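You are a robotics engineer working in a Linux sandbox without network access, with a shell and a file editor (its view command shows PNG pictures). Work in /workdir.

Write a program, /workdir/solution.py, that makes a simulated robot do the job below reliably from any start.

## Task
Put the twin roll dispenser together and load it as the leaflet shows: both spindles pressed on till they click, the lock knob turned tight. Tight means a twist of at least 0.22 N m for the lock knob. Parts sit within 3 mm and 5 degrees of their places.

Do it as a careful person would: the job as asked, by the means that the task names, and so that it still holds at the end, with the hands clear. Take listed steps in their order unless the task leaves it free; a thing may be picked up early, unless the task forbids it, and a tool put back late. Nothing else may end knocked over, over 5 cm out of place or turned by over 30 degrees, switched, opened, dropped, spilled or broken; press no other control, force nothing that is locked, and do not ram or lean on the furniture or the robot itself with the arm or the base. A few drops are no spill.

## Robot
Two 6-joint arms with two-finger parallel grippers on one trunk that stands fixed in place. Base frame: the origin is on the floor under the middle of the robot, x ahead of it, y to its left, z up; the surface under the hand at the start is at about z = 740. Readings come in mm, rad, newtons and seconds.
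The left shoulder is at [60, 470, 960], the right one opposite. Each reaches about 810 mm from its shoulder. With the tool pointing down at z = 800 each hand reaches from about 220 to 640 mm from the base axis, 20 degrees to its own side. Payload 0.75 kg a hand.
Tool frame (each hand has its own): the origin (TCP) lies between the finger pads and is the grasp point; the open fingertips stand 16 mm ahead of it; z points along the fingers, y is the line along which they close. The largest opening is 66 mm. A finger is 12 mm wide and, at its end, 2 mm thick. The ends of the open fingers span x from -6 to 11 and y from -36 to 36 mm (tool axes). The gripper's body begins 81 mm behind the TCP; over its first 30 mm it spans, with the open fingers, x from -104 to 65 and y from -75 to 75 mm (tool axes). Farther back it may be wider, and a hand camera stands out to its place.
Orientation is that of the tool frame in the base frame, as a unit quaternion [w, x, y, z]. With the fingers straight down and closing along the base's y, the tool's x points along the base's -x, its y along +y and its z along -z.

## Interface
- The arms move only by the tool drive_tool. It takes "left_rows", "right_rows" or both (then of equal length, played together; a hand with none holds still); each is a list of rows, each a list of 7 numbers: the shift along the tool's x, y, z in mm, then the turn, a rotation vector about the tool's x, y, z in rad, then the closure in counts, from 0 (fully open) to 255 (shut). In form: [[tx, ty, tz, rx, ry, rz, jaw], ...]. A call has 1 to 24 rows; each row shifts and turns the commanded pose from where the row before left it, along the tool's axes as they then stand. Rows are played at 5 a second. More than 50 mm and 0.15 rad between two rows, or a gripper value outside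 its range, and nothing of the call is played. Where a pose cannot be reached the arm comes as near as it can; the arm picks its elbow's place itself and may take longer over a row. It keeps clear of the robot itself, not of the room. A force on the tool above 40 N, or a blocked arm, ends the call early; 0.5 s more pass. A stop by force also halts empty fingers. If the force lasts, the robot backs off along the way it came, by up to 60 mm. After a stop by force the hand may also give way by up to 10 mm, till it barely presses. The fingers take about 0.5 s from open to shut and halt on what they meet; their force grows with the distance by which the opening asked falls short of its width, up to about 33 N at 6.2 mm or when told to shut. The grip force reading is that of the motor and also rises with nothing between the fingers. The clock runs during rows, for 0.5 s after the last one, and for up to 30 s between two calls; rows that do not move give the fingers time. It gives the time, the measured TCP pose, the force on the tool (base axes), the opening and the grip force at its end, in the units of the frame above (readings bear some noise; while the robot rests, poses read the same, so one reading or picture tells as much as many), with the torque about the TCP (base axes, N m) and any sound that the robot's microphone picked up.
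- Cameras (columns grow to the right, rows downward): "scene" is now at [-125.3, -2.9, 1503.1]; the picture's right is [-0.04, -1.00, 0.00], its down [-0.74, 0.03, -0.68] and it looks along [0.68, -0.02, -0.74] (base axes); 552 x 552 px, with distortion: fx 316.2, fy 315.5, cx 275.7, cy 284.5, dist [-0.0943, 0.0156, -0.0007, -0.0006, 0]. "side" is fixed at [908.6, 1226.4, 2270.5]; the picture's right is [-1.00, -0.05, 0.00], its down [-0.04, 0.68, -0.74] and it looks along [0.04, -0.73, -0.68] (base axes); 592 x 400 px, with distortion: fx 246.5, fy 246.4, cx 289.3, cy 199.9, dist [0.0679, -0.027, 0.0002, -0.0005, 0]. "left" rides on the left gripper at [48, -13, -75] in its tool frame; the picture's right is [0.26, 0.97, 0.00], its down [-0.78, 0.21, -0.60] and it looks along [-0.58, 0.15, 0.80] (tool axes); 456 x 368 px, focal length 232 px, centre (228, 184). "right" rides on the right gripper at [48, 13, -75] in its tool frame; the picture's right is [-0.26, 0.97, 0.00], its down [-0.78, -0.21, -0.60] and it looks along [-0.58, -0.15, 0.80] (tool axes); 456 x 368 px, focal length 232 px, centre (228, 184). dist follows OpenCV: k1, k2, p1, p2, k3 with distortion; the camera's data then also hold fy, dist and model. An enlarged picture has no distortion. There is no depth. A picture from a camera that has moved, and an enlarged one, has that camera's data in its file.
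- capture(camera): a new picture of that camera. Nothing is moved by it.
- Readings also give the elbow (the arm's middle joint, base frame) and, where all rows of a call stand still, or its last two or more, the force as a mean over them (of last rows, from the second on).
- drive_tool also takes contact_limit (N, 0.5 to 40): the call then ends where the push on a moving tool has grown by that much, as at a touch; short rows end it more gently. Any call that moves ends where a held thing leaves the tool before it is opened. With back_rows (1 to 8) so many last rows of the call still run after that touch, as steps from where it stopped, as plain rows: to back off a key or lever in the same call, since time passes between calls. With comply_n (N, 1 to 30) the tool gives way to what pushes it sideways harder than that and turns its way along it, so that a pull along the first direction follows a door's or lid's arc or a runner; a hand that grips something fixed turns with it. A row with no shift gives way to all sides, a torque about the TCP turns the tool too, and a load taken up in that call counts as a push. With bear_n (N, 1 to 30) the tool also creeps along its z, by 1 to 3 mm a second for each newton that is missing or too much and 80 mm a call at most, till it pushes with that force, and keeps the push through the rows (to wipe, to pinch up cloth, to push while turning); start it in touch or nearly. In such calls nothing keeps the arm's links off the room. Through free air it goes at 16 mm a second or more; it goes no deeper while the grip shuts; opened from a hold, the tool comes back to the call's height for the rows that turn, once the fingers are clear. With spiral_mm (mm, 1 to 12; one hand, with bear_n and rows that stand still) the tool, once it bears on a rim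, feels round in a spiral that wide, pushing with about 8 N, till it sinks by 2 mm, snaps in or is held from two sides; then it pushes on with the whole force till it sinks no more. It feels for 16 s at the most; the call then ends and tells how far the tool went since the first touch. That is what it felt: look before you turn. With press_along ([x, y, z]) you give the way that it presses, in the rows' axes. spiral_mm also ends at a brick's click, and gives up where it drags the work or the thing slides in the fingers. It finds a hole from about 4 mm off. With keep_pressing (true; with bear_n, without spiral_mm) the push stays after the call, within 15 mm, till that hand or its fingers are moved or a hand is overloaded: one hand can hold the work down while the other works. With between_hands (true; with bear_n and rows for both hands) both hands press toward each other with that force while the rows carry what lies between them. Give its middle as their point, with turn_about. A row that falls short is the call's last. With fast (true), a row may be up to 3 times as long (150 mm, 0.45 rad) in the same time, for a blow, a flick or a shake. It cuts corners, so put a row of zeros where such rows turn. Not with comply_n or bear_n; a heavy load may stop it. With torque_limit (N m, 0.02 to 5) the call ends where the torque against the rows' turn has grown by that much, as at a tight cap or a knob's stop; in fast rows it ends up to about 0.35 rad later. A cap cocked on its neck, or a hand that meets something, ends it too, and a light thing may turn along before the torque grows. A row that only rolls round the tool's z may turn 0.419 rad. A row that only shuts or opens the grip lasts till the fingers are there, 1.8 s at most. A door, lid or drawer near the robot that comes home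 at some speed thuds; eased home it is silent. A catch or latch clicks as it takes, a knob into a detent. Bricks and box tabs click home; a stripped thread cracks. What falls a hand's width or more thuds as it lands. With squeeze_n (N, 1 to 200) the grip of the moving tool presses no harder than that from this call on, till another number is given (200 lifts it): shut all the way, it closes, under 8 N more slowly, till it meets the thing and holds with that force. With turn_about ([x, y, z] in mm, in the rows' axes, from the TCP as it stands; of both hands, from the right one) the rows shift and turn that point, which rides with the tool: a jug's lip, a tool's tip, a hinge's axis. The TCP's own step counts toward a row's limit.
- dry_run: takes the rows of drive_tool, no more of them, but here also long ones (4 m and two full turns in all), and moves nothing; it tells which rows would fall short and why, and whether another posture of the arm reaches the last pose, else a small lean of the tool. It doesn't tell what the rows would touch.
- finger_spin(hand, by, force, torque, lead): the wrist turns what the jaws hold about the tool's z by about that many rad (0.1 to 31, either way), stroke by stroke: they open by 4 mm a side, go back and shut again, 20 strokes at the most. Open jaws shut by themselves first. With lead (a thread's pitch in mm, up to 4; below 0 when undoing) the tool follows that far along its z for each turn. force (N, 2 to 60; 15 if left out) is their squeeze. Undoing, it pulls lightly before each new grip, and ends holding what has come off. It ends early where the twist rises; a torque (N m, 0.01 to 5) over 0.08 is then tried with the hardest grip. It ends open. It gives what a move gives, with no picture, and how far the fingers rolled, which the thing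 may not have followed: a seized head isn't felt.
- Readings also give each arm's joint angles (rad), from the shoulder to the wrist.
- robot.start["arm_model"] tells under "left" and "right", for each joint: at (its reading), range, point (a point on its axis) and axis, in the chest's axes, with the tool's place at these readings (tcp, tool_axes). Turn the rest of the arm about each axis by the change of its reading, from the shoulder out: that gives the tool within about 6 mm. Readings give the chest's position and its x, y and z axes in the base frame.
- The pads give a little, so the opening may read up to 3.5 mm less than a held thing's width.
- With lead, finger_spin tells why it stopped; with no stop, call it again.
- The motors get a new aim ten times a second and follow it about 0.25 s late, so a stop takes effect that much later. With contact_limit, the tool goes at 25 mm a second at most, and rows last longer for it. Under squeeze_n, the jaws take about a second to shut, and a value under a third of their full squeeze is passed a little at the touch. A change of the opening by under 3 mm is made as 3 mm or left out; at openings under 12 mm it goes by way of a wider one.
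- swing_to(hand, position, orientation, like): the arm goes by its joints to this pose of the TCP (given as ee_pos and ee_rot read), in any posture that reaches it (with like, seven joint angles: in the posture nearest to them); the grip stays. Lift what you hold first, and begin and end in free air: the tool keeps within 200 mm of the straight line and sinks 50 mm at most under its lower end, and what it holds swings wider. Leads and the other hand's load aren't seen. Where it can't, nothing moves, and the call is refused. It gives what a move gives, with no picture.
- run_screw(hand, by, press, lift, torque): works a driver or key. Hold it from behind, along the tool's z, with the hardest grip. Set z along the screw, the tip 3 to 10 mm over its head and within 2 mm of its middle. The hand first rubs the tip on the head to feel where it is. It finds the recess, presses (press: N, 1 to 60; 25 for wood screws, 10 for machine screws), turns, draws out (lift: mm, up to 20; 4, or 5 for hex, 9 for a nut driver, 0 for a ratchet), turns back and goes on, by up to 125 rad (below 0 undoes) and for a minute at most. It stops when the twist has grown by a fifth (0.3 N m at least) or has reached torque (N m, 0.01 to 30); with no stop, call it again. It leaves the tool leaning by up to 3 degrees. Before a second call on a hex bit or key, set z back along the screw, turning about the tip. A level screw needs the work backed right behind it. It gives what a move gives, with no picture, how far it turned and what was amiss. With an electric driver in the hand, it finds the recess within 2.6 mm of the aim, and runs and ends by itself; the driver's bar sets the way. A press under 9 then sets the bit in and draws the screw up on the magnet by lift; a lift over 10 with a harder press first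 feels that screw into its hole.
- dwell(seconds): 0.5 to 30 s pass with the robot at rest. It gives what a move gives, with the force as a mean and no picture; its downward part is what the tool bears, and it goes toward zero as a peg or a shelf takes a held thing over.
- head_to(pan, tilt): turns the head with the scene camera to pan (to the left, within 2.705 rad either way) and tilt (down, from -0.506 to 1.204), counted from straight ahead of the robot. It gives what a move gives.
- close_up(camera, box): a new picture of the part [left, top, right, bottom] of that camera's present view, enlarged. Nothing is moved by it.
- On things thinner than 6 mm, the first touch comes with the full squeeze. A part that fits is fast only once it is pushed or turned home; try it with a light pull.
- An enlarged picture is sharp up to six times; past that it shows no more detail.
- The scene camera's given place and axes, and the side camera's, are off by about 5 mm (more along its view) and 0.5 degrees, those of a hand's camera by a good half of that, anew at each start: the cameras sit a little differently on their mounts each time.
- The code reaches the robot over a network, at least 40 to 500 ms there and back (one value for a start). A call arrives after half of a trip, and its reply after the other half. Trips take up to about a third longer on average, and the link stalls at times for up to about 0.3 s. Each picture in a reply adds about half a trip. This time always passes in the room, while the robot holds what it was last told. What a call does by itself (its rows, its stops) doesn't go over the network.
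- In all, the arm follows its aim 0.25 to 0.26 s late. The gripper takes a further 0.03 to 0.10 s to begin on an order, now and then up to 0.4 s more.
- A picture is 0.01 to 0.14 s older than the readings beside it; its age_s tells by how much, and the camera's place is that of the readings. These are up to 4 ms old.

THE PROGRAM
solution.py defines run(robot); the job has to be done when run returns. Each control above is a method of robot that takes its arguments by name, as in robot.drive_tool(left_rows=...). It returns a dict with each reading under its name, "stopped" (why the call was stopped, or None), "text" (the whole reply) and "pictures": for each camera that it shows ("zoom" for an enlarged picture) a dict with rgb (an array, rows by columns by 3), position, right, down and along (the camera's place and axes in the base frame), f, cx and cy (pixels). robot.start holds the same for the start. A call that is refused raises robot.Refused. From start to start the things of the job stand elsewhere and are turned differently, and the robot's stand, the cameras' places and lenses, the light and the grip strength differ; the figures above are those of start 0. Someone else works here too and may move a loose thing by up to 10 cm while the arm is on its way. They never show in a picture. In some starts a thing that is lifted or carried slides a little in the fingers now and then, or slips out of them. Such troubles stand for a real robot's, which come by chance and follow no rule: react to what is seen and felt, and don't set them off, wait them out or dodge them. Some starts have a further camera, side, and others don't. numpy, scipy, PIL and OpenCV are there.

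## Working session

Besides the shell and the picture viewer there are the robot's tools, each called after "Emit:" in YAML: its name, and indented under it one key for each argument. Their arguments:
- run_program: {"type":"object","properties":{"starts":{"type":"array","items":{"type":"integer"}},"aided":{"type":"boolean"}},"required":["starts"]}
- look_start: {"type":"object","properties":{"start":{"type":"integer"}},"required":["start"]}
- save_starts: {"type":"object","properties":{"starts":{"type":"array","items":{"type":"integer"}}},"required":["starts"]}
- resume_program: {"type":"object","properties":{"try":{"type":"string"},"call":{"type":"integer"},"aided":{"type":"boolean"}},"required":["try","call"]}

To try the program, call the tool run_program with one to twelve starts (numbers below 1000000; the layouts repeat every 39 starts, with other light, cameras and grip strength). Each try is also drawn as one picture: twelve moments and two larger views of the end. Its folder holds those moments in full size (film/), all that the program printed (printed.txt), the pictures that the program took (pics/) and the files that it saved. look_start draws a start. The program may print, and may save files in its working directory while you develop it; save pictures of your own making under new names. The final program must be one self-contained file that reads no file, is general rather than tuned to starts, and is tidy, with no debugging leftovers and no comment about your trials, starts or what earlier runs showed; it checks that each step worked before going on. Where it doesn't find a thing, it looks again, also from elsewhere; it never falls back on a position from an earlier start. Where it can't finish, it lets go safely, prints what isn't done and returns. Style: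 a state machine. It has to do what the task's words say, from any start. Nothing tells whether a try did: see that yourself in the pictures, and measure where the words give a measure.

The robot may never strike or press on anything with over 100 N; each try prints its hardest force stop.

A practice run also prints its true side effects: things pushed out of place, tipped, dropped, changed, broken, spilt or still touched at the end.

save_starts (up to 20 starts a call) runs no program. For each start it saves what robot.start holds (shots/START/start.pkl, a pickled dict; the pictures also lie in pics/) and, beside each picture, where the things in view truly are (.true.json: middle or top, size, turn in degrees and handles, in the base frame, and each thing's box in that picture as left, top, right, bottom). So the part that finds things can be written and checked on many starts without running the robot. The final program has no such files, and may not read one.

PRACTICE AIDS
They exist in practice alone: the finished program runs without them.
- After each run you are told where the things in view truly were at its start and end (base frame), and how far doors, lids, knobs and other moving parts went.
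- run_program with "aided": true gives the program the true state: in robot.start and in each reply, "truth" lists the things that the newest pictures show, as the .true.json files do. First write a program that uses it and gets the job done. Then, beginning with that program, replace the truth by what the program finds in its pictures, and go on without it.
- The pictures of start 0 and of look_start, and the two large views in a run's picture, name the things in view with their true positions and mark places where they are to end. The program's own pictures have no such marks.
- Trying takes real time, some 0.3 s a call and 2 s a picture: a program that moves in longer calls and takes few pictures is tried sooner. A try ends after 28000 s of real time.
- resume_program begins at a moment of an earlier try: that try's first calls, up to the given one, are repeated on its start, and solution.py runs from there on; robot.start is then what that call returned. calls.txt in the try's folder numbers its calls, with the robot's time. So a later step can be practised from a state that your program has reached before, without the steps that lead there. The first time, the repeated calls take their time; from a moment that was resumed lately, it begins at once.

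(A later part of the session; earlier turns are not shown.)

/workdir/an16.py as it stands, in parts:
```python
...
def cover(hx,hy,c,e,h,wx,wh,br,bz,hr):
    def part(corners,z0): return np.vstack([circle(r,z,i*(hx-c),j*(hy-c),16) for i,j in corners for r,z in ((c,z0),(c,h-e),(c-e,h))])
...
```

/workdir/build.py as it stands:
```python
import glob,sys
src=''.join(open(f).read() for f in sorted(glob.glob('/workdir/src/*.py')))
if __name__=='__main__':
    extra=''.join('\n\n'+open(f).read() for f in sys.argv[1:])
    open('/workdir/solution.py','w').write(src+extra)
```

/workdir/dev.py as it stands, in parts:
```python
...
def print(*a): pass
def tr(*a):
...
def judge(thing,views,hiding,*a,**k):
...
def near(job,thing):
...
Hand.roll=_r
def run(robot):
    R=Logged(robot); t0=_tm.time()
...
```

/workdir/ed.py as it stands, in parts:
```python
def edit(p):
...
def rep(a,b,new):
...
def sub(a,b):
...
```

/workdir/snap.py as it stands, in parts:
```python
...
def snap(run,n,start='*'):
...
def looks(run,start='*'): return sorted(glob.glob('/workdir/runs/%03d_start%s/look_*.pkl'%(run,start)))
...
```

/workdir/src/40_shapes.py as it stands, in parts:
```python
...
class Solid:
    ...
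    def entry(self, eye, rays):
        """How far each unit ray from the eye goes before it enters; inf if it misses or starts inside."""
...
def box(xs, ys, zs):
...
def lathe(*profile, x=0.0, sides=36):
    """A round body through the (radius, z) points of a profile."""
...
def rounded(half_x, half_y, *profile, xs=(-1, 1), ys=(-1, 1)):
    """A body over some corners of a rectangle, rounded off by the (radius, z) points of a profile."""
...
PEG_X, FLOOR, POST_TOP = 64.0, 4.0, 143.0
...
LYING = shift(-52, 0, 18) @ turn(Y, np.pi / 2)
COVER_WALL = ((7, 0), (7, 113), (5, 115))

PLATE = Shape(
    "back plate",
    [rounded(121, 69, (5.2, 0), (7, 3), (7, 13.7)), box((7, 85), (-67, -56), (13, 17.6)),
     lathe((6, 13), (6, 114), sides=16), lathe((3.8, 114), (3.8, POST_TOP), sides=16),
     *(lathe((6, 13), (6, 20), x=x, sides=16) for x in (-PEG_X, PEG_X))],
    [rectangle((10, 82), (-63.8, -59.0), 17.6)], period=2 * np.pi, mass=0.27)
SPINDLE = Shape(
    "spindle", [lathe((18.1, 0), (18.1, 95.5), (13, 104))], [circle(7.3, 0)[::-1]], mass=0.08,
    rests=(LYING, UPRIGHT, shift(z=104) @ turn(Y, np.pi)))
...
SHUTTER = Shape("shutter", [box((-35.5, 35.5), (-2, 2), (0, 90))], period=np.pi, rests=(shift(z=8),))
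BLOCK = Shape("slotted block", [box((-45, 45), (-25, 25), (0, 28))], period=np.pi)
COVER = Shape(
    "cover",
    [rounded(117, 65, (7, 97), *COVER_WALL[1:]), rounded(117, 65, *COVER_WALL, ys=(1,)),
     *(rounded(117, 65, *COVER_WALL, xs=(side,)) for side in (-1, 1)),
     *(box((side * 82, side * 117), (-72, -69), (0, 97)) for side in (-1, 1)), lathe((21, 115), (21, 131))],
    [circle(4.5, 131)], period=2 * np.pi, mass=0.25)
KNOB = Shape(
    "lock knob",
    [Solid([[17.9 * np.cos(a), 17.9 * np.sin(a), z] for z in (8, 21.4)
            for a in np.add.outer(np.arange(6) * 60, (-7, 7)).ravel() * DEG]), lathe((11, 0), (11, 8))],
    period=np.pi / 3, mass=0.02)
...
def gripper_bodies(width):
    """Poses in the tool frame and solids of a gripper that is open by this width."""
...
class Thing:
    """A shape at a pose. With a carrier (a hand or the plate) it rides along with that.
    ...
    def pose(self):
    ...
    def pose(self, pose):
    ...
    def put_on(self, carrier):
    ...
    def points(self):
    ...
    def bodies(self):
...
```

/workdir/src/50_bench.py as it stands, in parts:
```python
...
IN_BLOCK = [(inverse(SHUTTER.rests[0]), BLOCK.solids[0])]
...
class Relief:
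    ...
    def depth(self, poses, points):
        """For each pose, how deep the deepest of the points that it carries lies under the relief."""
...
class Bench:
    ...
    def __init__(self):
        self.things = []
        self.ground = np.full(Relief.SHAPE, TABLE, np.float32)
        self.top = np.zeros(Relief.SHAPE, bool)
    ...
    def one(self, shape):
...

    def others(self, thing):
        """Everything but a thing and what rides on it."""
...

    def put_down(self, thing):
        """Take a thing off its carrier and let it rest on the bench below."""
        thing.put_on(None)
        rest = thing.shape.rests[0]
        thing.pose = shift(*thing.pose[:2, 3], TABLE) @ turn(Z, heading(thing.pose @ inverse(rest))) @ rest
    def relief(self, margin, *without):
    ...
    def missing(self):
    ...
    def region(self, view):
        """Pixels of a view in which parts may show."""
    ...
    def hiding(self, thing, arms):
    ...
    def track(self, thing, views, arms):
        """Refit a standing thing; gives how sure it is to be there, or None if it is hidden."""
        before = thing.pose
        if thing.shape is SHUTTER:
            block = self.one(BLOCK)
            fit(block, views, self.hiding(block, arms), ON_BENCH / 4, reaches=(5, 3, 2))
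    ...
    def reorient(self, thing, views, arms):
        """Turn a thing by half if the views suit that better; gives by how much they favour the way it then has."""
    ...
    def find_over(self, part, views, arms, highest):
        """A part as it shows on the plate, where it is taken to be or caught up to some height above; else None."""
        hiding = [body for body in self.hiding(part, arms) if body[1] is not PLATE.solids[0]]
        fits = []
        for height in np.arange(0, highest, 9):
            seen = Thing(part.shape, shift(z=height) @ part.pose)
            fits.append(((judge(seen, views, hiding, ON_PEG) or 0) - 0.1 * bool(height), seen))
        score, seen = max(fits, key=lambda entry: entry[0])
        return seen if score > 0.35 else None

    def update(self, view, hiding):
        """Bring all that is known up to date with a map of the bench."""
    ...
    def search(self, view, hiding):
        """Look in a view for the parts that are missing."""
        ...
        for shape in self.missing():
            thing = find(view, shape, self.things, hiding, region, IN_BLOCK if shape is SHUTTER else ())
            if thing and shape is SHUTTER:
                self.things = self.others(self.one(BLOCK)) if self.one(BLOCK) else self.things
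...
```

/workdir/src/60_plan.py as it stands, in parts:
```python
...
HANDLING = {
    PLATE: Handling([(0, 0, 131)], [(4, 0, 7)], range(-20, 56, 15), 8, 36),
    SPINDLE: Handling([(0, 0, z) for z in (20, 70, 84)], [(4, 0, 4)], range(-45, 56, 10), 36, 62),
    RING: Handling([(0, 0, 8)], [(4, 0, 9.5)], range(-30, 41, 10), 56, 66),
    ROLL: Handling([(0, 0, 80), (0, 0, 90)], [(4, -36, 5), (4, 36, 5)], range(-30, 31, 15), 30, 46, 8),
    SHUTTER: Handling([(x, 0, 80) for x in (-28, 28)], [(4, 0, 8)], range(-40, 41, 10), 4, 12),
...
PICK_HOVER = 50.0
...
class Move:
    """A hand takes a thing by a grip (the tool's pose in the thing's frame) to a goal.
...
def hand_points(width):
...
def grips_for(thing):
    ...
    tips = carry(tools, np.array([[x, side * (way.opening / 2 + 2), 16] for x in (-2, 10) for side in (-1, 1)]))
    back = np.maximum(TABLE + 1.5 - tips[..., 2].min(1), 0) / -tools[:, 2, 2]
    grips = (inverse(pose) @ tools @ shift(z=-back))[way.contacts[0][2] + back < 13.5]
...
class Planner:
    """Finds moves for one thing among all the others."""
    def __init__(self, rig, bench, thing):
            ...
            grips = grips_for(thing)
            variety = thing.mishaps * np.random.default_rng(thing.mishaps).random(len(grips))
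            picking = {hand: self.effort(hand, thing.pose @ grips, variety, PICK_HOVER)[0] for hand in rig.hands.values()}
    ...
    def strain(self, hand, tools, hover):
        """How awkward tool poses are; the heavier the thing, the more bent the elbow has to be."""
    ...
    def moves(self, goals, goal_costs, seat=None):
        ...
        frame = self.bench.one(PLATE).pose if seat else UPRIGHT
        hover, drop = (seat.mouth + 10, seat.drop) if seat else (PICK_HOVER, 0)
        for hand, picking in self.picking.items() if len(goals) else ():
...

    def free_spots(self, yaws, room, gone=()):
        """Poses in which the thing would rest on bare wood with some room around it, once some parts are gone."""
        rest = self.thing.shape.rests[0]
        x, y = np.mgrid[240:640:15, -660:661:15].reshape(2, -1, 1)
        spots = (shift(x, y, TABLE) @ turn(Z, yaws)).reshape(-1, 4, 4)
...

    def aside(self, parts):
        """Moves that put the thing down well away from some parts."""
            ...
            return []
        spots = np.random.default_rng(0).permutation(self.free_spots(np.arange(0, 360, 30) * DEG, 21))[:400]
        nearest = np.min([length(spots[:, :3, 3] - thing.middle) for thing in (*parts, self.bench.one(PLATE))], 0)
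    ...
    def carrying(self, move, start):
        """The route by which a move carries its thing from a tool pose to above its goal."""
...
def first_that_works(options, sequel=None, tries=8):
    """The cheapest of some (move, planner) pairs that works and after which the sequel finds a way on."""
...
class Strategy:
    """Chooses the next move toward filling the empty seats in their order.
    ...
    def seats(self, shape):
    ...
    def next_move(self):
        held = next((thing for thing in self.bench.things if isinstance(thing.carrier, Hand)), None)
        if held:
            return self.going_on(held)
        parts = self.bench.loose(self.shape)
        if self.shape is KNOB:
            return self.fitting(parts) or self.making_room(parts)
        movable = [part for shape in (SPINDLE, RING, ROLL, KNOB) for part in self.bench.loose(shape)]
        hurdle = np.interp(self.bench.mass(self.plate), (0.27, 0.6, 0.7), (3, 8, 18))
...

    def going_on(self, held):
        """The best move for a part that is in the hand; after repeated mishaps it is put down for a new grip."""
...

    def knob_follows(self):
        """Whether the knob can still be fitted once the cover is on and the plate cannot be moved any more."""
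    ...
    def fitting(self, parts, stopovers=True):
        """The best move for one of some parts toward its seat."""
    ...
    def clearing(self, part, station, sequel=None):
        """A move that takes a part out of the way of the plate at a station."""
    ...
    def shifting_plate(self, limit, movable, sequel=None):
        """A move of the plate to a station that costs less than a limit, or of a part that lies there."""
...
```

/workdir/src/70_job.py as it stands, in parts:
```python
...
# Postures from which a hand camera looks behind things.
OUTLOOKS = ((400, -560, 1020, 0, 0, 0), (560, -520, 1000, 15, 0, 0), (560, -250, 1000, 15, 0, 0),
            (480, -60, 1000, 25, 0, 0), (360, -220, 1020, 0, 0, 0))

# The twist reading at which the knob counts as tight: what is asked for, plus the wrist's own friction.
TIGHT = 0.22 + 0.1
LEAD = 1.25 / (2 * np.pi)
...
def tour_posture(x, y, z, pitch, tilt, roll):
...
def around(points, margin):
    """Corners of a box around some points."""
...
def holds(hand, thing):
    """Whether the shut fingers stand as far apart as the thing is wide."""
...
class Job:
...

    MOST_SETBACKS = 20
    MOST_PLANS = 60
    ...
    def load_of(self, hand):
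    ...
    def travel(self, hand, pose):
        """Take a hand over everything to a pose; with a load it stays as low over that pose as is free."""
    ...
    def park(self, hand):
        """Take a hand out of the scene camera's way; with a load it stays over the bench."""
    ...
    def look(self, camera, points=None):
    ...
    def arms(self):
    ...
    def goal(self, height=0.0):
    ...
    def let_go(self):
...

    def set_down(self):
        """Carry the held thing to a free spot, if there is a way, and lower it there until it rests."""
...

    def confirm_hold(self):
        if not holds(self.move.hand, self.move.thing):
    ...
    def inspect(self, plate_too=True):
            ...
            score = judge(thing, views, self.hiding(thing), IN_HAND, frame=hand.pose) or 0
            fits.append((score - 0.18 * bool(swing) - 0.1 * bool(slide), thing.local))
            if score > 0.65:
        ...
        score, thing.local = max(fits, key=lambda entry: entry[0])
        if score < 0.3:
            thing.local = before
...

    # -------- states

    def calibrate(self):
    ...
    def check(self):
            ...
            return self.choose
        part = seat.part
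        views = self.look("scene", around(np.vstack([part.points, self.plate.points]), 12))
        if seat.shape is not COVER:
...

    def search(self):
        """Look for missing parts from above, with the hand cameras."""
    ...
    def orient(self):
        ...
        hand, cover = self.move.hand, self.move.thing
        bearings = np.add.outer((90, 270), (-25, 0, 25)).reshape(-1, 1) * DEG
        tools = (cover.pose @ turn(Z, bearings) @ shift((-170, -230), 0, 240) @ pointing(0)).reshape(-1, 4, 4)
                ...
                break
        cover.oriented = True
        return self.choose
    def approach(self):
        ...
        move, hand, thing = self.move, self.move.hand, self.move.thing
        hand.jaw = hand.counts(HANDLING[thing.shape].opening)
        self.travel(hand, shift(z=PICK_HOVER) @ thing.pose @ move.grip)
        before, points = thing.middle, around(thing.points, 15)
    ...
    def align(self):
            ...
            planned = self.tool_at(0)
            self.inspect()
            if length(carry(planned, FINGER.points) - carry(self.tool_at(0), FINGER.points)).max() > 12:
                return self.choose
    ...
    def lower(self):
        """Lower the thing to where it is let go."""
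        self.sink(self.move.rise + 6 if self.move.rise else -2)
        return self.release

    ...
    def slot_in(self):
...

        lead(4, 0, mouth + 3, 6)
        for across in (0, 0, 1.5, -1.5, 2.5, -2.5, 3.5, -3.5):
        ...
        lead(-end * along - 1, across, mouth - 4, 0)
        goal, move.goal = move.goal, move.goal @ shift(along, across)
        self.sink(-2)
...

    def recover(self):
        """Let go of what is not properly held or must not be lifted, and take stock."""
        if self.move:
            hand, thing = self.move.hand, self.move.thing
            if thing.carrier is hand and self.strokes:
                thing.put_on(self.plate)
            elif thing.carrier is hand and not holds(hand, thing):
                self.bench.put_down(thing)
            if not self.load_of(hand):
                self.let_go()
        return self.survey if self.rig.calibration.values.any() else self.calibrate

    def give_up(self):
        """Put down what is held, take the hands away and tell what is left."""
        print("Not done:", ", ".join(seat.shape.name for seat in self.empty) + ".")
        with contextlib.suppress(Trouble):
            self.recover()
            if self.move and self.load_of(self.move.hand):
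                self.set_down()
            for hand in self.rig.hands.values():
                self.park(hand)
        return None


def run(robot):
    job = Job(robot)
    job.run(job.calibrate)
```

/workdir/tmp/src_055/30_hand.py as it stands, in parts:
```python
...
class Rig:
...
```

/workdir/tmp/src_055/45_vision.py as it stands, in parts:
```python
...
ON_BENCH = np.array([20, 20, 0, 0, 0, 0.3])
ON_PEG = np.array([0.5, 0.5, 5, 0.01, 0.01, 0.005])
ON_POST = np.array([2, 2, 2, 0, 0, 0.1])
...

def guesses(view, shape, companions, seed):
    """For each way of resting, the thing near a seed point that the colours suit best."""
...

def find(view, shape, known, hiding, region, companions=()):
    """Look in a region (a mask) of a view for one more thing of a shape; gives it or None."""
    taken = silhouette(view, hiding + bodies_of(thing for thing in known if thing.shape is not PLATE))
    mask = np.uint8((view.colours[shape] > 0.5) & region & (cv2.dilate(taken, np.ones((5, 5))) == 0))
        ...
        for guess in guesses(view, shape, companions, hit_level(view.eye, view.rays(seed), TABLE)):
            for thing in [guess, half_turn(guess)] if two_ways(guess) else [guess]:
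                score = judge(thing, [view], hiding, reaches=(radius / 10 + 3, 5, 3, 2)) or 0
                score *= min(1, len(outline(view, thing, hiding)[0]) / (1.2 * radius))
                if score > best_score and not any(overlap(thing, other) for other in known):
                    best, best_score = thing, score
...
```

```bash
cd /workdir && cp -r src tmp/src_057 && cat ed.py && cat > e.py <<'E'
from ed import *
edit('40')
sub('''COVER_WALL = ((7, 0), (7, 113), (5, 115))
''','''PLATE_RIM = ((5.2, 0), (7, 3), (7, 13.7))
COVER_WALL = ((7, 0), (7, 113), (5, 115))
''')
sub('''    [rounded(121, 69, (5.2, 0), (7, 3), (7, 13.7)), box((7, 85), (-67, -56), (13, 17.6)),
     lathe((6, 13), (6, 114), sides=16), lathe((3.8, 114), (3.8, POST_TOP), sides=16),
     *(lathe((6, 13), (6, 20), x=x, sides=16) for x in (-PEG_X, PEG_X))],''','''    [rounded(121, 69, *PLATE_RIM[:2], (7, FLOOR)), box((7, 85), (-67, -56), (FLOOR, 17.6)),
     *(rounded(121, 69, *PLATE_RIM, **{axis: (side,)}) for axis in ("xs", "ys") for side in (-1, 1)),
     lathe((6, FLOOR), (6, 114), sides=16), lathe((3.8, 114), (3.8, POST_TOP), sides=16),
     *(lathe((6, FLOOR), (6, 20), x=x, sides=16) for x in (-PEG_X, PEG_X))],''')
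edit('45')
sub('''ON_PEG = ''','''ASTRAY = np.array([20, 20, 4, 0.08, 0.08, 0.3])
ON_PEG = ''')
sub('''def guesses(view''','''def coverage(view, thing):
    """How much of a thing's colour lies within its silhouette."""
    return float((view.colours[thing.shape] * silhouette(view, thing.bodies)).sum())


def guesses(view''')
sub('''def find(view, shape, known, hiding, region, companions=()):
    """Look in a region (a mask) of a view for one more thing of a shape; gives it or None."""
''','''def find(view, shape, known, hiding, region, companions=(), tray=None):
    """Look in a region (a mask) of a view for one more thing of a shape; gives it or None.

    It stands in none of the known things, except that it may lie in a tray.
    """
''')
sub('''            for thing in [guess, half_turn(guess)] if two_ways(guess) else [guess]:
                score = judge(thing, [view], hiding, reaches=(radius / 10 + 3, 5, 3, 2)) or 0
                score *= min(1, len(outline(view, thing, hiding)[0]) / (1.2 * radius))
                if score > best_score and not any(overlap(thing, other) for other in known):''','''            spread = ON_BENCH
            if tray and overlap(guess, tray):
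                sight = view.eye - guess.middle
                guess.pose, spread = shift(*FLOOR * sight / sight[2]) @ guess.pose, ASTRAY
            for thing in [guess, half_turn(guess)] if two_ways(guess) else [guess]:
                score = judge(thing, [view], hiding, spread, reaches=(radius / 10 + 3, 5, 3, 2)) or 0
                score *= min(1, len(outline(view, thing, hiding)[0]) / (1.2 * radius))
                if score > best_score and not any(overlap(thing, other) for other in known if other is not tray):''')
edit('50')
sub('''        self.things = []
''','''        self.things, self.dropped = [], set()
''')
sub('''    def others(self, thing):''','''    def astray(self, thing):
        """Whether a thing lies loose on the plate."""
        plate = self.one(PLATE)
        return thing is not plate and not thing.carrier and bool(plate) and overlap(thing, plate)

    def others(self, thing):''')
sub('''    def put_down(self, thing):
        """Take a thing off its carrier and let it rest on the bench below."""
        thing.put_on(None)
''','''    def drop(self, thing):
        """Take a thing to have fallen off its carrier onto the bench below."""
        self.dropped.add(thing.shape)
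        thing.put_on(None)
''')
sub('''        if thing.shape is SHUTTER:
            block = self.one(BLOCK)''','''        if self.astray(thing):
            score = judge(thing, views, self.hiding(thing, arms), ASTRAY / 2)
        elif thing.shape is SHUTTER:
            block = self.one(BLOCK)''')
rep('''        hiding = [body for body in self.hiding(part, arms) if''','''    def update''','''        fits = []
        for height, tilt in itertools.product(np.arange(0, highest, 9), (0, -10, 10) if part.shape is SHUTTER else (0,)):
            seen = Thing(part.shape, shift(z=height) @ part.pose @ turn(Y, tilt * DEG))
            fits.append(((judge(seen, views, self.hiding(part, arms), ON_PEG) or 0) - 0.1 * bool(height or tilt), seen))
        score, seen = max(fits, key=lambda entry: entry[0])
        return seen if score > 0.35 else None

''')
sub('''            thing = find(view, shape, self.things, hiding, region, IN_BLOCK if shape is SHUTTER else ())
''','''            thing = find(view, shape, self.things, hiding, region, IN_BLOCK if shape is SHUTTER else (),
                         self.one(PLATE) if shape in self.dropped else None)
''')
edit('60')
sub('''    back = np.maximum(TABLE + 1.5 - tips''','''    back = np.maximum(thing.points[:, 2].min() + 1.5 - tips''')
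sub('''variety = thing.mishaps * np''','''variety = min(thing.mishaps, 3) * np''')
sub('''if seat else (PICK_HOVER, 0)''','''if seat else (PICK_HOVER, 8 * bool(self.thing.carrier))''')
sub('''    def free_spots(self, yaws, room, gone=()):
        """Poses in which the thing would rest on bare wood with some room around it, once some parts are gone."""
        rest = self.thing.shape.rests[0]
''','''    def free_spots(self, yaws, room, gone=(), way=0):
        """Poses in which the thing would rest on bare wood with some room around it, once some parts are gone."""
        rest = self.thing.shape.rests[way]
''')
sub('''    def aside(self, parts):''','''    def aside(self, parts, way=0):''')
sub('''self.free_spots(np.arange(0, 360, 30) * DEG, 21))[:400]''','''self.free_spots(np.arange(0, 360, 30) * DEG, 21, way=way))[:400]''')
sub('''        if held:
            return self.going_on(held)
''','''        if held:
            return self.going_on(held)
        for stray in filter(self.bench.astray, self.bench.things):
            if move := self.going_on(stray):
                return move
''')
rep('''    def going_on(self, held):''','''    def knob_follows''','''    def going_on(self, part):
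        """The best move for a part in the hand or astray; after repeated mishaps it is put down for a new grip."""
        if part is self.plate:
            return self.shifting_plate(np.inf, []) or self.putting_aside(part)
        move = part.shape is self.shape and self.fitting([part])
        if move and not (part.carrier and part.mishaps > 1):
            return move
        return self.clearing(part, self.plate.pose) or self.putting_aside(part) or move

    def putting_aside(self, part):
        """A move that puts a part down anywhere, in any way that it can rest."""
        planner = Planner(self.rig, self.bench, part)
        moves = (first_that_works([(move, planner) for move in planner.aside([], way)]) for way in range(len(part.shape.rests)))
        return next(filter(None, moves), None)

''')
edit('70')
sub('MOST_SETBACKS = 20','MOST_SETBACKS = 30')
rep('''    def set_down(self):''','''    def confirm_hold''','''    def set_down(self, hand, thing):
        """Carry a held thing to a free spot, if there is a way, and lower it there until it rests."""
        with contextlib.suppress(Trouble):
            if move := Strategy(self.rig, self.bench, self.seats).putting_aside(thing):
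                hand.follow(Planner(self.rig, self.bench, thing).carrying(move, hand.pose)[0])
        self.move = Move(0, hand, thing, inverse(thing.local), shift(z=TABLE - thing.points[:, 2].min()) @ thing.pose, 0)
        with contextlib.suppress(Trouble):
            self.sink(-2)
        self.release()

''')
rep('''            fits.append((score - 0.18''','''        if score < 0.3:''','''            fits.append((score - 0.18 * bool(swing) - 0.1 * bool(slide), coverage(views[0], thing), thing.local))
            if score > 0.65:
                break
        most = max(entry[1] for entry in fits) + 1
        score, _, thing.local = max(fits, key=lambda entry: entry[0] + 1.5 * entry[1] / most)
''')
sub('''    # -------- states
''','''    def side_views(self, hand, frame, bearings):
        """Look at the origin of a frame with a hand camera, toward some bearings in it; the handiest come first."""
        bearings = np.add.outer(bearings, (-25, 0, 25)).reshape(-1, 1) * DEG
        gaps = np.array([50, 110, 170, 230])
        tools = (frame @ turn(Z, bearings) @ shift(-gaps, 0, 240) @ pointing(0)).reshape(-1, 4, 4)
        costs = strain(self.rig.calibration.joints(hand.side, tools)) + (3 * np.cos(bearings) ** 2 + 100 / gaps).ravel()
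        costs[self.bench.relief(21).depth(tools, hand_points(hand.OPENING)) > -30] = np.inf
        for i in np.argsort(costs)[:min(np.isfinite(costs).sum(), 4)]:
            self.travel(hand, tools[i])
            yield self.look(hand.side, around(carry(frame, box((-90, 90), (-75, 0), (0, 110)).points), 0))

    # -------- states
''')
rep('''        part = seat.part
''','''    def search(self):''','''        part, views = seat.part, []
        if seat.shape is SHUTTER:
            views = next(self.side_views(self.move.hand, self.plate.pose @ seat.pose, [90]), [])
        views += self.look("scene", around(np.vstack([part.points, self.plate.points]), 12))
        if seat.shape is not COVER:
            self.bench.track(self.plate, views, self.arms())
        seen = self.bench.find_over(part, views, self.arms(), seat.mouth + 12)
        if seen and length(seen.points - part.points).max() < 6:
            return self.choose
        seat.part = None
        self.bench.things.remove(part)
        self.bench.dropped.add(part.shape)
        if seen:
            self.bench.things.append(seen)
        raise Trouble(f"the {seat.shape.name} does not sit in its place")

''')
rep('''        bearings = np.add.outer((90, 270)''','''        cover.oriented = True''','''        for views in self.side_views(hand, cover.pose, (90, 270)):
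            if self.bench.reorient(cover, views, hand.bodies(hand.side)) > 0.05:
                break
''')
sub('''        hand.jaw = hand.counts(HANDLING[thing.shape].opening)
''','''        self.park(next(other for other in self.rig.hands.values() if other is not hand))
        hand.jaw = hand.counts(HANDLING[thing.shape].opening)
''')
sub('''self.sink(self.move.rise + 6 if self.move.rise else -2)''','''self.sink(self.move.rise + 6 if self.move.seat and self.move.rise else -2)''')
rep('''        lead(4, 0, mouth + 3, 6)''','''        goal, move.goal = move.goal''','''        inset, across, tries = 7 + 7 * (move.thing.mishaps % 2), 0, [0, 1.5, -1.5, 2.5, -2.5, 3.5, -3.5]
        height = lead(inset, across, mouth + 3, 8)[2]
        while height > mouth - 5:
            before, (_, found, height) = height, lead(inset, across, height - 4.5, 8)
            if height > before - 1:
                if not tries:
                    raise Trouble("the shutter does not find its slot")
                across = tries.pop(0)
        along, across, _ = lead(-5, found, mouth - 4.5, 7)
        lead(-end * along - 1, across, mouth - 4.5, -1)
''')
rep('''        self.inspect()
        edge =''','''        return self.release''','''        felt = self.height()
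        self.inspect()
        if felt > 5 or self.move.thing.points[self.move.thing.shape.points[:, 2] < 1, 2].max() > self.goal(7)[2, 3]:
            raise Trouble("the shutter does not stand in its slot")
''')
rep('''    def recover(self):''','''def run(robot)''','''    def recover(self):
        """Let go of what is not properly held or must not be lifted, and take stock."""
        if self.move:
            hand, thing, seat = self.move.hand, self.move.thing, self.move.seat
            if thing.carrier is hand and self.strokes:
                thing.put_on(self.plate)
            elif thing.carrier is hand and not holds(hand, thing):
                if seat and seat.shape not in (SPINDLE, KNOB) and length((thing.pose - self.goal())[:2, 3]) < 12:
                    return self.release
                self.bench.drop(thing)
            if not self.load_of(hand):
                self.let_go()
        return self.survey if self.rig.calibration.values.any() else self.calibrate

    def give_up(self):
        """Put down what is held, take the hands away and tell what is left."""
        print("Not done:", ", ".join(seat.shape.name for seat in self.empty) + ".")
        with contextlib.suppress(Trouble):
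            self.recover()
        for hand in self.rig.hands.values():
            with contextlib.suppress(Trouble):
                if load := self.load_of(hand):
                    self.set_down(hand, load)
                self.park(hand)
        return None


''')
E
python3 e.py && python3 build.py dev.py && python3 -c "import solution"; ls runs/057_start54/ | grep -v film | tr '\n' ' ' | cut -c1-900
```

```text
def edit(p):
    global s,path
    import glob
    path=glob.glob('/workdir/src/%s*'%p)[0] if p[0].isdigit() else p; s=open(path).read()
def rep(a,b,new):
    global s
    assert s.count(a)==1,(a,s.count(a))
    i=s.index(a); j=s.index(b,i) if b else len(s); s=s[:i]+new+s[j:]; open(path,'w').write(s)
def sub(a,b):
    global s
    assert s.count(a)==1,(a,s.count(a)); s=s.replace(a,b); open(path,'w').write(s)
calls.log calls.txt look_061.pkl look_062.pkl look_088.pkl look_089.pkl look_113.pkl look_114.pkl look_126.pkl look_127.pkl look_154.pkl look_155.pkl look_182.pkl look_183.pkl look_202.pkl look_204.pkl look_206.pkl look_208.pkl look_210.pkl look_215.pkl look_217.pkl look_219.pkl look_221.pkl look_223.pkl look_229.pkl look_230.pkl look_238.pkl look_239.pkl look_246.pkl look_247.pkl look_323.pkl look_324.pkl look_328.pkl look_329.pkl map.jpg pics printed.txt snap_0_calibrate.pkl snap_101_release.pkl snap_103_survey.pkl snap_110_approach.pkl snap_110_check.pkl snap_110_choose.pkl snap_114_recover.pkl snap_116_survey.pkl snap_123_approach.pkl snap_123_check.pkl snap_123_choose.pkl snap_127_grip.pkl snap_136_transport.pkl snap_138_lower.pkl snap_142_release.pkl snap_144_survey.pkl snap_151_approach.pkl snap_151_check.pkl snap_151_choose.pkl snap_155_grip.pkl snap_161_transport.pkl snap_163_lo
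```

```bash
cd /workdir && cat > e.py <<'E'
from ed import *
edit('70')
rep('''    def side_views(self''','''    # -------- states''','''    def side_views(self, thing, bearings):
        """Look at a thing's long sides with the moving hand's camera, toward about some bearings; the handiest first."""
        hand = self.move.hand
        bearings, skews, gaps = np.reshape(np.meshgrid(bearings, (-0.45, 0, 0.45), (40, 100, 160)), (3, -1))
        tools = shift(*thing.pose[:3, 3]) @ turn(Z, bearings + skews) @ shift(-thing.shape.high[1] - gaps, 0, 240) @ pointing(0)
        costs = strain(self.rig.calibration.joints(hand.side, tools)) + abs(skews) + 80 / gaps
        costs[self.bench.relief(21).depth(tools, hand_points(hand.OPENING)) > -30] = np.inf
        for i in np.argsort(costs)[:min(np.isfinite(costs).sum(), 4)]:
            self.travel(hand, tools[i])
            yield self.look(hand.side, around(thing.points, 20))

''')
sub('''            views = next(self.side_views(self.move.hand, self.plate.pose @ seat.pose, [90]), [])
''','''            views = next(self.side_views(part, heading(self.plate.pose) + np.pi / 2), [])
            self.park(self.move.hand)
''')
sub('self.side_views(hand, cover.pose, (90, 270))','self.side_views(cover, heading(cover.pose) + np.array([90, 270]) * DEG)')
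E
python3 e.py; python3 build.py dev.py; cat an25.py | head -40; ls runs/057_start54/pics | sed -n '/^19[0-9]/p;/^20[0-2]/p' | tr '\n' ' '
```

```text
from snap import *
import json,tools
def pic(f):
    d=json.load(open(f[:-4]+'.json')); d['rgb']=tools.im(f); return d
def survey_map(run,s):
    J=_load(sorted(glob.glob('/workdir/runs/%03d_start%d/snap_*_check.pkl'%(run,s)),key=lambda f:int(f.split('_')[-2]))[0],type('R',(),{})())[0]
    fs=sorted(glob.glob('/workdir/runs/%03d_start%d/pics/*_zoom.png'%(run,s)))[10:14]
    T=[View('scene',p,J.rig.camera_pose('scene',p)) for p in map(pic,fs)]
    return J,sort_colours(BenchMap(T).view,{})
from snap import _load
if __name__=='__main__':
    ims=[]
    for s in (3,16,10,11):
        J,v=survey_map(55,s); ims.append(v.rgb[:230][::-1,::-1]); ims.append(np.uint8(255*v.colours[COVER][30:180][::-1,::-1]))
    tools.sheet([np.vstack([a,np.dstack([b]*3)]) for a,b in zip(ims[::2],ims[1::2])],1,'tmp/a.png',.8)
```

```bash
cd /workdir && cat > e.py <<'E'
from ed import *
edit('70')
rep('''        part, views = seat.part, []''','''        if seen and length''','''        part = seat.part
        views = self.look("scene", around(np.vstack([part.points, self.plate.points]), 12))
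        if seat.shape is not COVER:
            self.bench.track(self.plate, views, self.arms())
        if seat.shape is SHUTTER:
            views += next(self.side_views(part, heading(self.plate.pose) + np.pi / 2), [])
        seen = self.bench.find_over(part, views, self.arms(), seat.mouth + 12)
        self.park(self.move.hand)
''')
E
python3 e.py; python3 build.py dev.py
cat > an35.py <<'E'
from snap import *
import time
# tray find on run 57/54 and check refits with the new plate model
def fresh(J):
    J.bench.dropped={SPINDLE}; return J
J=fresh(snap(57,200,54)) if glob.glob('runs/057_start54/snap_200_*') else None
print(sorted(int(f.split('_')[-2]) for f in glob.glob('runs/057_start54/snap_*search.pkl'))[:3],J and J.bench.missing()[0].name)
for f in looks(57,54):
    n=int(f.split('_')[-1][:-4])
    if 200<=n<=240:
        d=look(f); v=d['view']; t0=time.time(); P=[t for t in d['T'] if t.shape is PLATE][0]
        T=find(v,SPINDLE,d['T'],d['arms'],J.bench.region(v),(),P)
        tr_=[(t['centre'],t['tilt']) for t in d['truth'] if KIND.get(t['name']) is SPINDLE]
        print(n,d['camera'],d['state'],T and (T.middle,lean(T.pose)/DEG),tr_,'%.1f'%(time.time()-t0))
E
python3 an35.py
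```

```text
[200] spindle
202 left search None [([444.0, 158.0, 796.0], 0), ([331.0, 481.0, 758.0], 90)] 0.0
204 left search None [([444.0, 158.0, 796.0], 0), ([331.0, 481.0, 758.0], 90)] 0.0
206 left search None [([444.0, 158.0, 796.0], 0), ([331.0, 481.0, 758.0], 90)] 0.0
208 left search None [([444.0, 158.0, 796.0], 0), ([331.0, 481.0, 758.0], 90)] 0.0
210 left search None [([444.0, 158.0, 796.0], 0), ([331.0, 481.0, 758.0], 90)] 0.0
215 right search None [([444.0, 158.0, 796.0], 0), ([331.0, 481.0, 758.0], 90)] 0.0
217 right search None [([444.0, 158.0, 796.0], 0), ([331.0, 481.0, 758.0], 90)] 0.0
219 right search None [([444.0, 158.0, 796.0], 0), ([331.0, 481.0, 758.0], 90)] 0.0
221 right search None [([444.0, 158.0, 796.0], 0), ([331.0, 481.0, 758.0], 90)] 0.0
223 right search None [([444.0, 158.0, 796.0], 0), ([331.0, 481.0, 758.0], 90)] 0.0
229 left approach None [([444.0, 158.0, 796.0], 0), ([331.0, 481.0, 758.0], 90)] 0.0
230 scene approach None [([444.0, 158.0, 796.0], 0), ([331.0, 481.0, 758.0], 90)] 0.0
238 left align None [([444.0, 158.0, 796.0], 0), ([451.0, 110.0, 844.0], 2)] 0.0
239 scene align (array([448.58, 160.53, 792.6 ]), np.float64(1.4471592382555774)) [([444.0, 158.0, 796.0], 0), ([451.0, 110.0, 844.0], 2)] 0.4
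```

```bash
cd /workdir && cat > an36.py <<'E'
from snap import *
import tools
ims=[]
for n in (208,219,239):
    d=look('runs/057_start54/look_%d.pkl'%n); v=d['view']; J=snap(57,200,54)
    m=np.uint8(255*np.clip(np.dstack([v.colours[SPINDLE],v.colours[PLATE]*.5,J.bench.region(v)*.3]),0,1))
    ims+= [cv2.resize(x,(456,368)) for x in (v.rgb,m)]
tools.sheet(ims[::2]+ims[1::2],3,'tmp/a.png')
E
python3 an36.py
```

```text
(no output)
```

View /workdir/tmp/a.png

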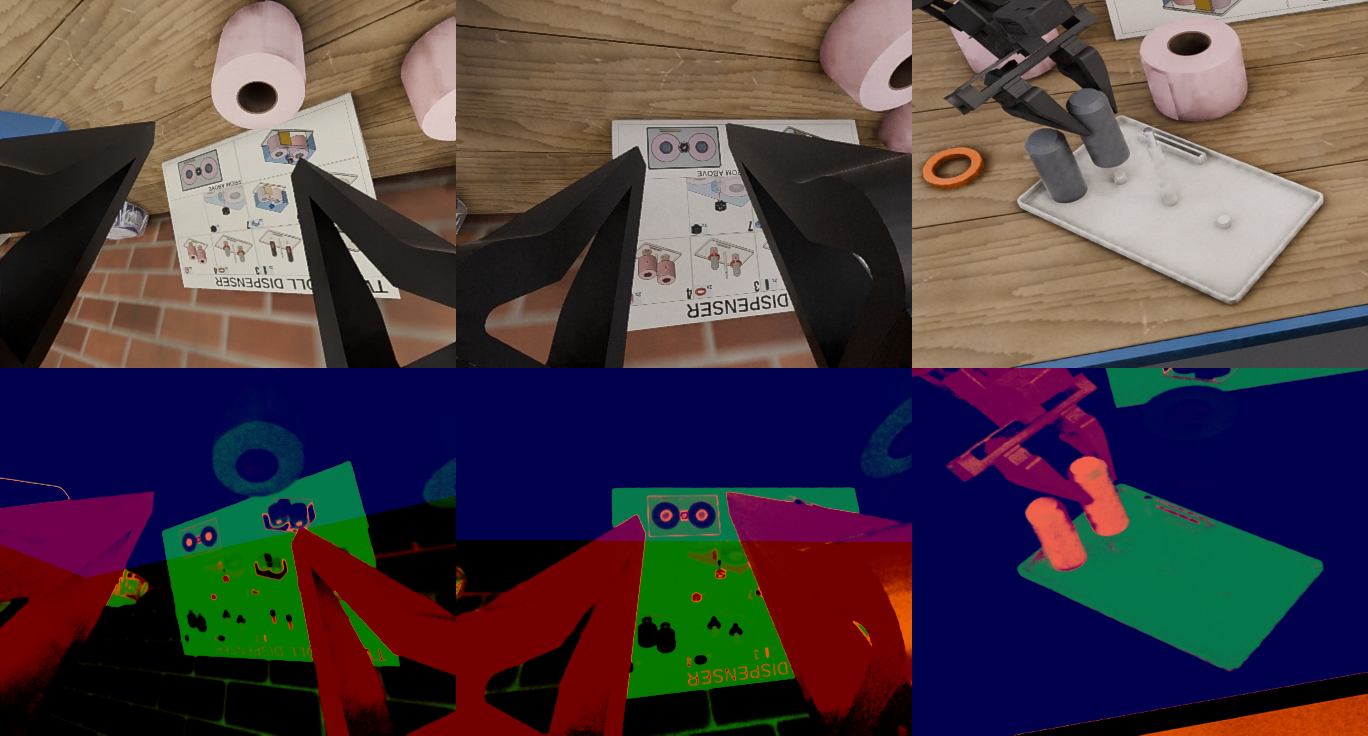

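```bash
cd /workdir && cat > an37.py <<'E'
from snap import *
J=snap(57,200,54); rig=J.rig
x,y=np.mgrid[260:760:25,-660:60:25].reshape(2,-1); P=np.c_[x,y,np.full(len(x),750.)]
eye=rig.camera_pose('scene')[:3,3]; away=unit((P-eye)*(1,1,0))
def cov(o):
    q=tour_posture(*o)
    if not strain(q)<1.2: return None
    T=tool_pose('right',q); v=View('right',rig.lenses['right'],T@rig.mounts['right'])
    r=unit(P-v.eye)
    ok=v.shows(v.project(P),15)&(v.local(P)[:,2]>0)&(first_hit(v,[(T@p,s) for p,s in gripper_bodies(66)[:2]],P)<0)
    return ok&(r[:,2]<-np.cos(52*DEG))&((r*away).sum(1)<np.sin(22*DEG))
C={o:cov(o) for o in itertools.product(range(320,601,40),range(-620,21,80),(1020,1060),(-15,0,15,30),(0,),(0,75,-75,140,-140))}
C={o:c for o,c in C.items() if c is not None}
print('old',np.any([c for c in map(cov,OUTLOOKS) if c is not None],0).mean())
got=np.zeros(len(P))
for k in range(6):
    o=max(C,key=lambda o:(C[o]*.25**got).sum()); got+=C[o]; print(o,(got>0).mean(),(got>1).mean(),strain(tour_posture(*o)).round(1))
E
python3 an37.py
```

```text
old 0.4517241379310345
(520, -540, 1060, 30, 0, -140) 0.5862068965517241 0.0 0.0
(560, -300, 1060, 30, 0, -140) 0.803448275862069 0.29310344827586204 0.0
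(440, -620, 1060, 0, 0, -140) 0.9586206896551724 0.5603448275862069 0.0
(480, -380, 1060, 15, 0, -140) 0.9689655172413794 0.7517241379310344 0.0
(600, -540, 1060, 15, 0, 140) 0.9982758620689656 0.8482758620689655 0.0
(600, -220, 1060, 30, 0, -140) 0.9982758620689656 0.9275862068965517 0.0
```

```bash
cd /workdir && cat > e.py <<'E'
from ed import *
edit('70')
rep('''OUTLOOKS = (''','''
# The twist''','''OUTLOOKS = ((440, -620, 1050, 0, 0, -140), (520, -540, 1050, 30, 0, -140), (480, -380, 1050, 15, 0, -140),
            (580, -260, 1050, 30, 0, -140), (600, -540, 1050, 15, 0, 140))
''')
E
python3 e.py
cat > hook.py <<'E'
# shutter drill: repeated insertions with injected in-hand errors
_rng=np.random.default_rng(int(abs(_job[0].rig.robot.start['left_ee_pos'][0])*10))
_job[0].seats=[s for s in _job[0].seats if s.shape is SHUTTER]
_n=[0]; _inj=[0]
def STOP(job,name):
    if name=='slot_in' and not _inj[0]:
        _inj[0]=1
        if _n[0]:
            e=_rng.uniform(-1,1,3)*(4,3,.8); t=job.move.thing; h=job.move.hand
            t.pose=shift(z=e[0])@h.pose@shift(y=e[2])@turn(Y,e[1]*DEG)@t.local; tr('INJ',_n[0],e)
            job.poise(job.move.hover)
    if name=='choose' and not job.empty:
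        t=near(job,job.seats[0].part); p=near(job,job.plate); r=turn(Z,-p['yaw']*DEG)[:3,:3]@(np.array(t['centre'])-p['centre'])
        tr('RESULT',_n[0],r.round(1),t['tilt'])
        _n[0]+=1; _inj[0]=0
        if _n[0]<7:
            s=job.seats[0]; s.part.put_on(None); s.part.mishaps=0; s.part=None
    return job.setbacks>12
E
python3 build.py dev.py
```

```text
(no output)
```

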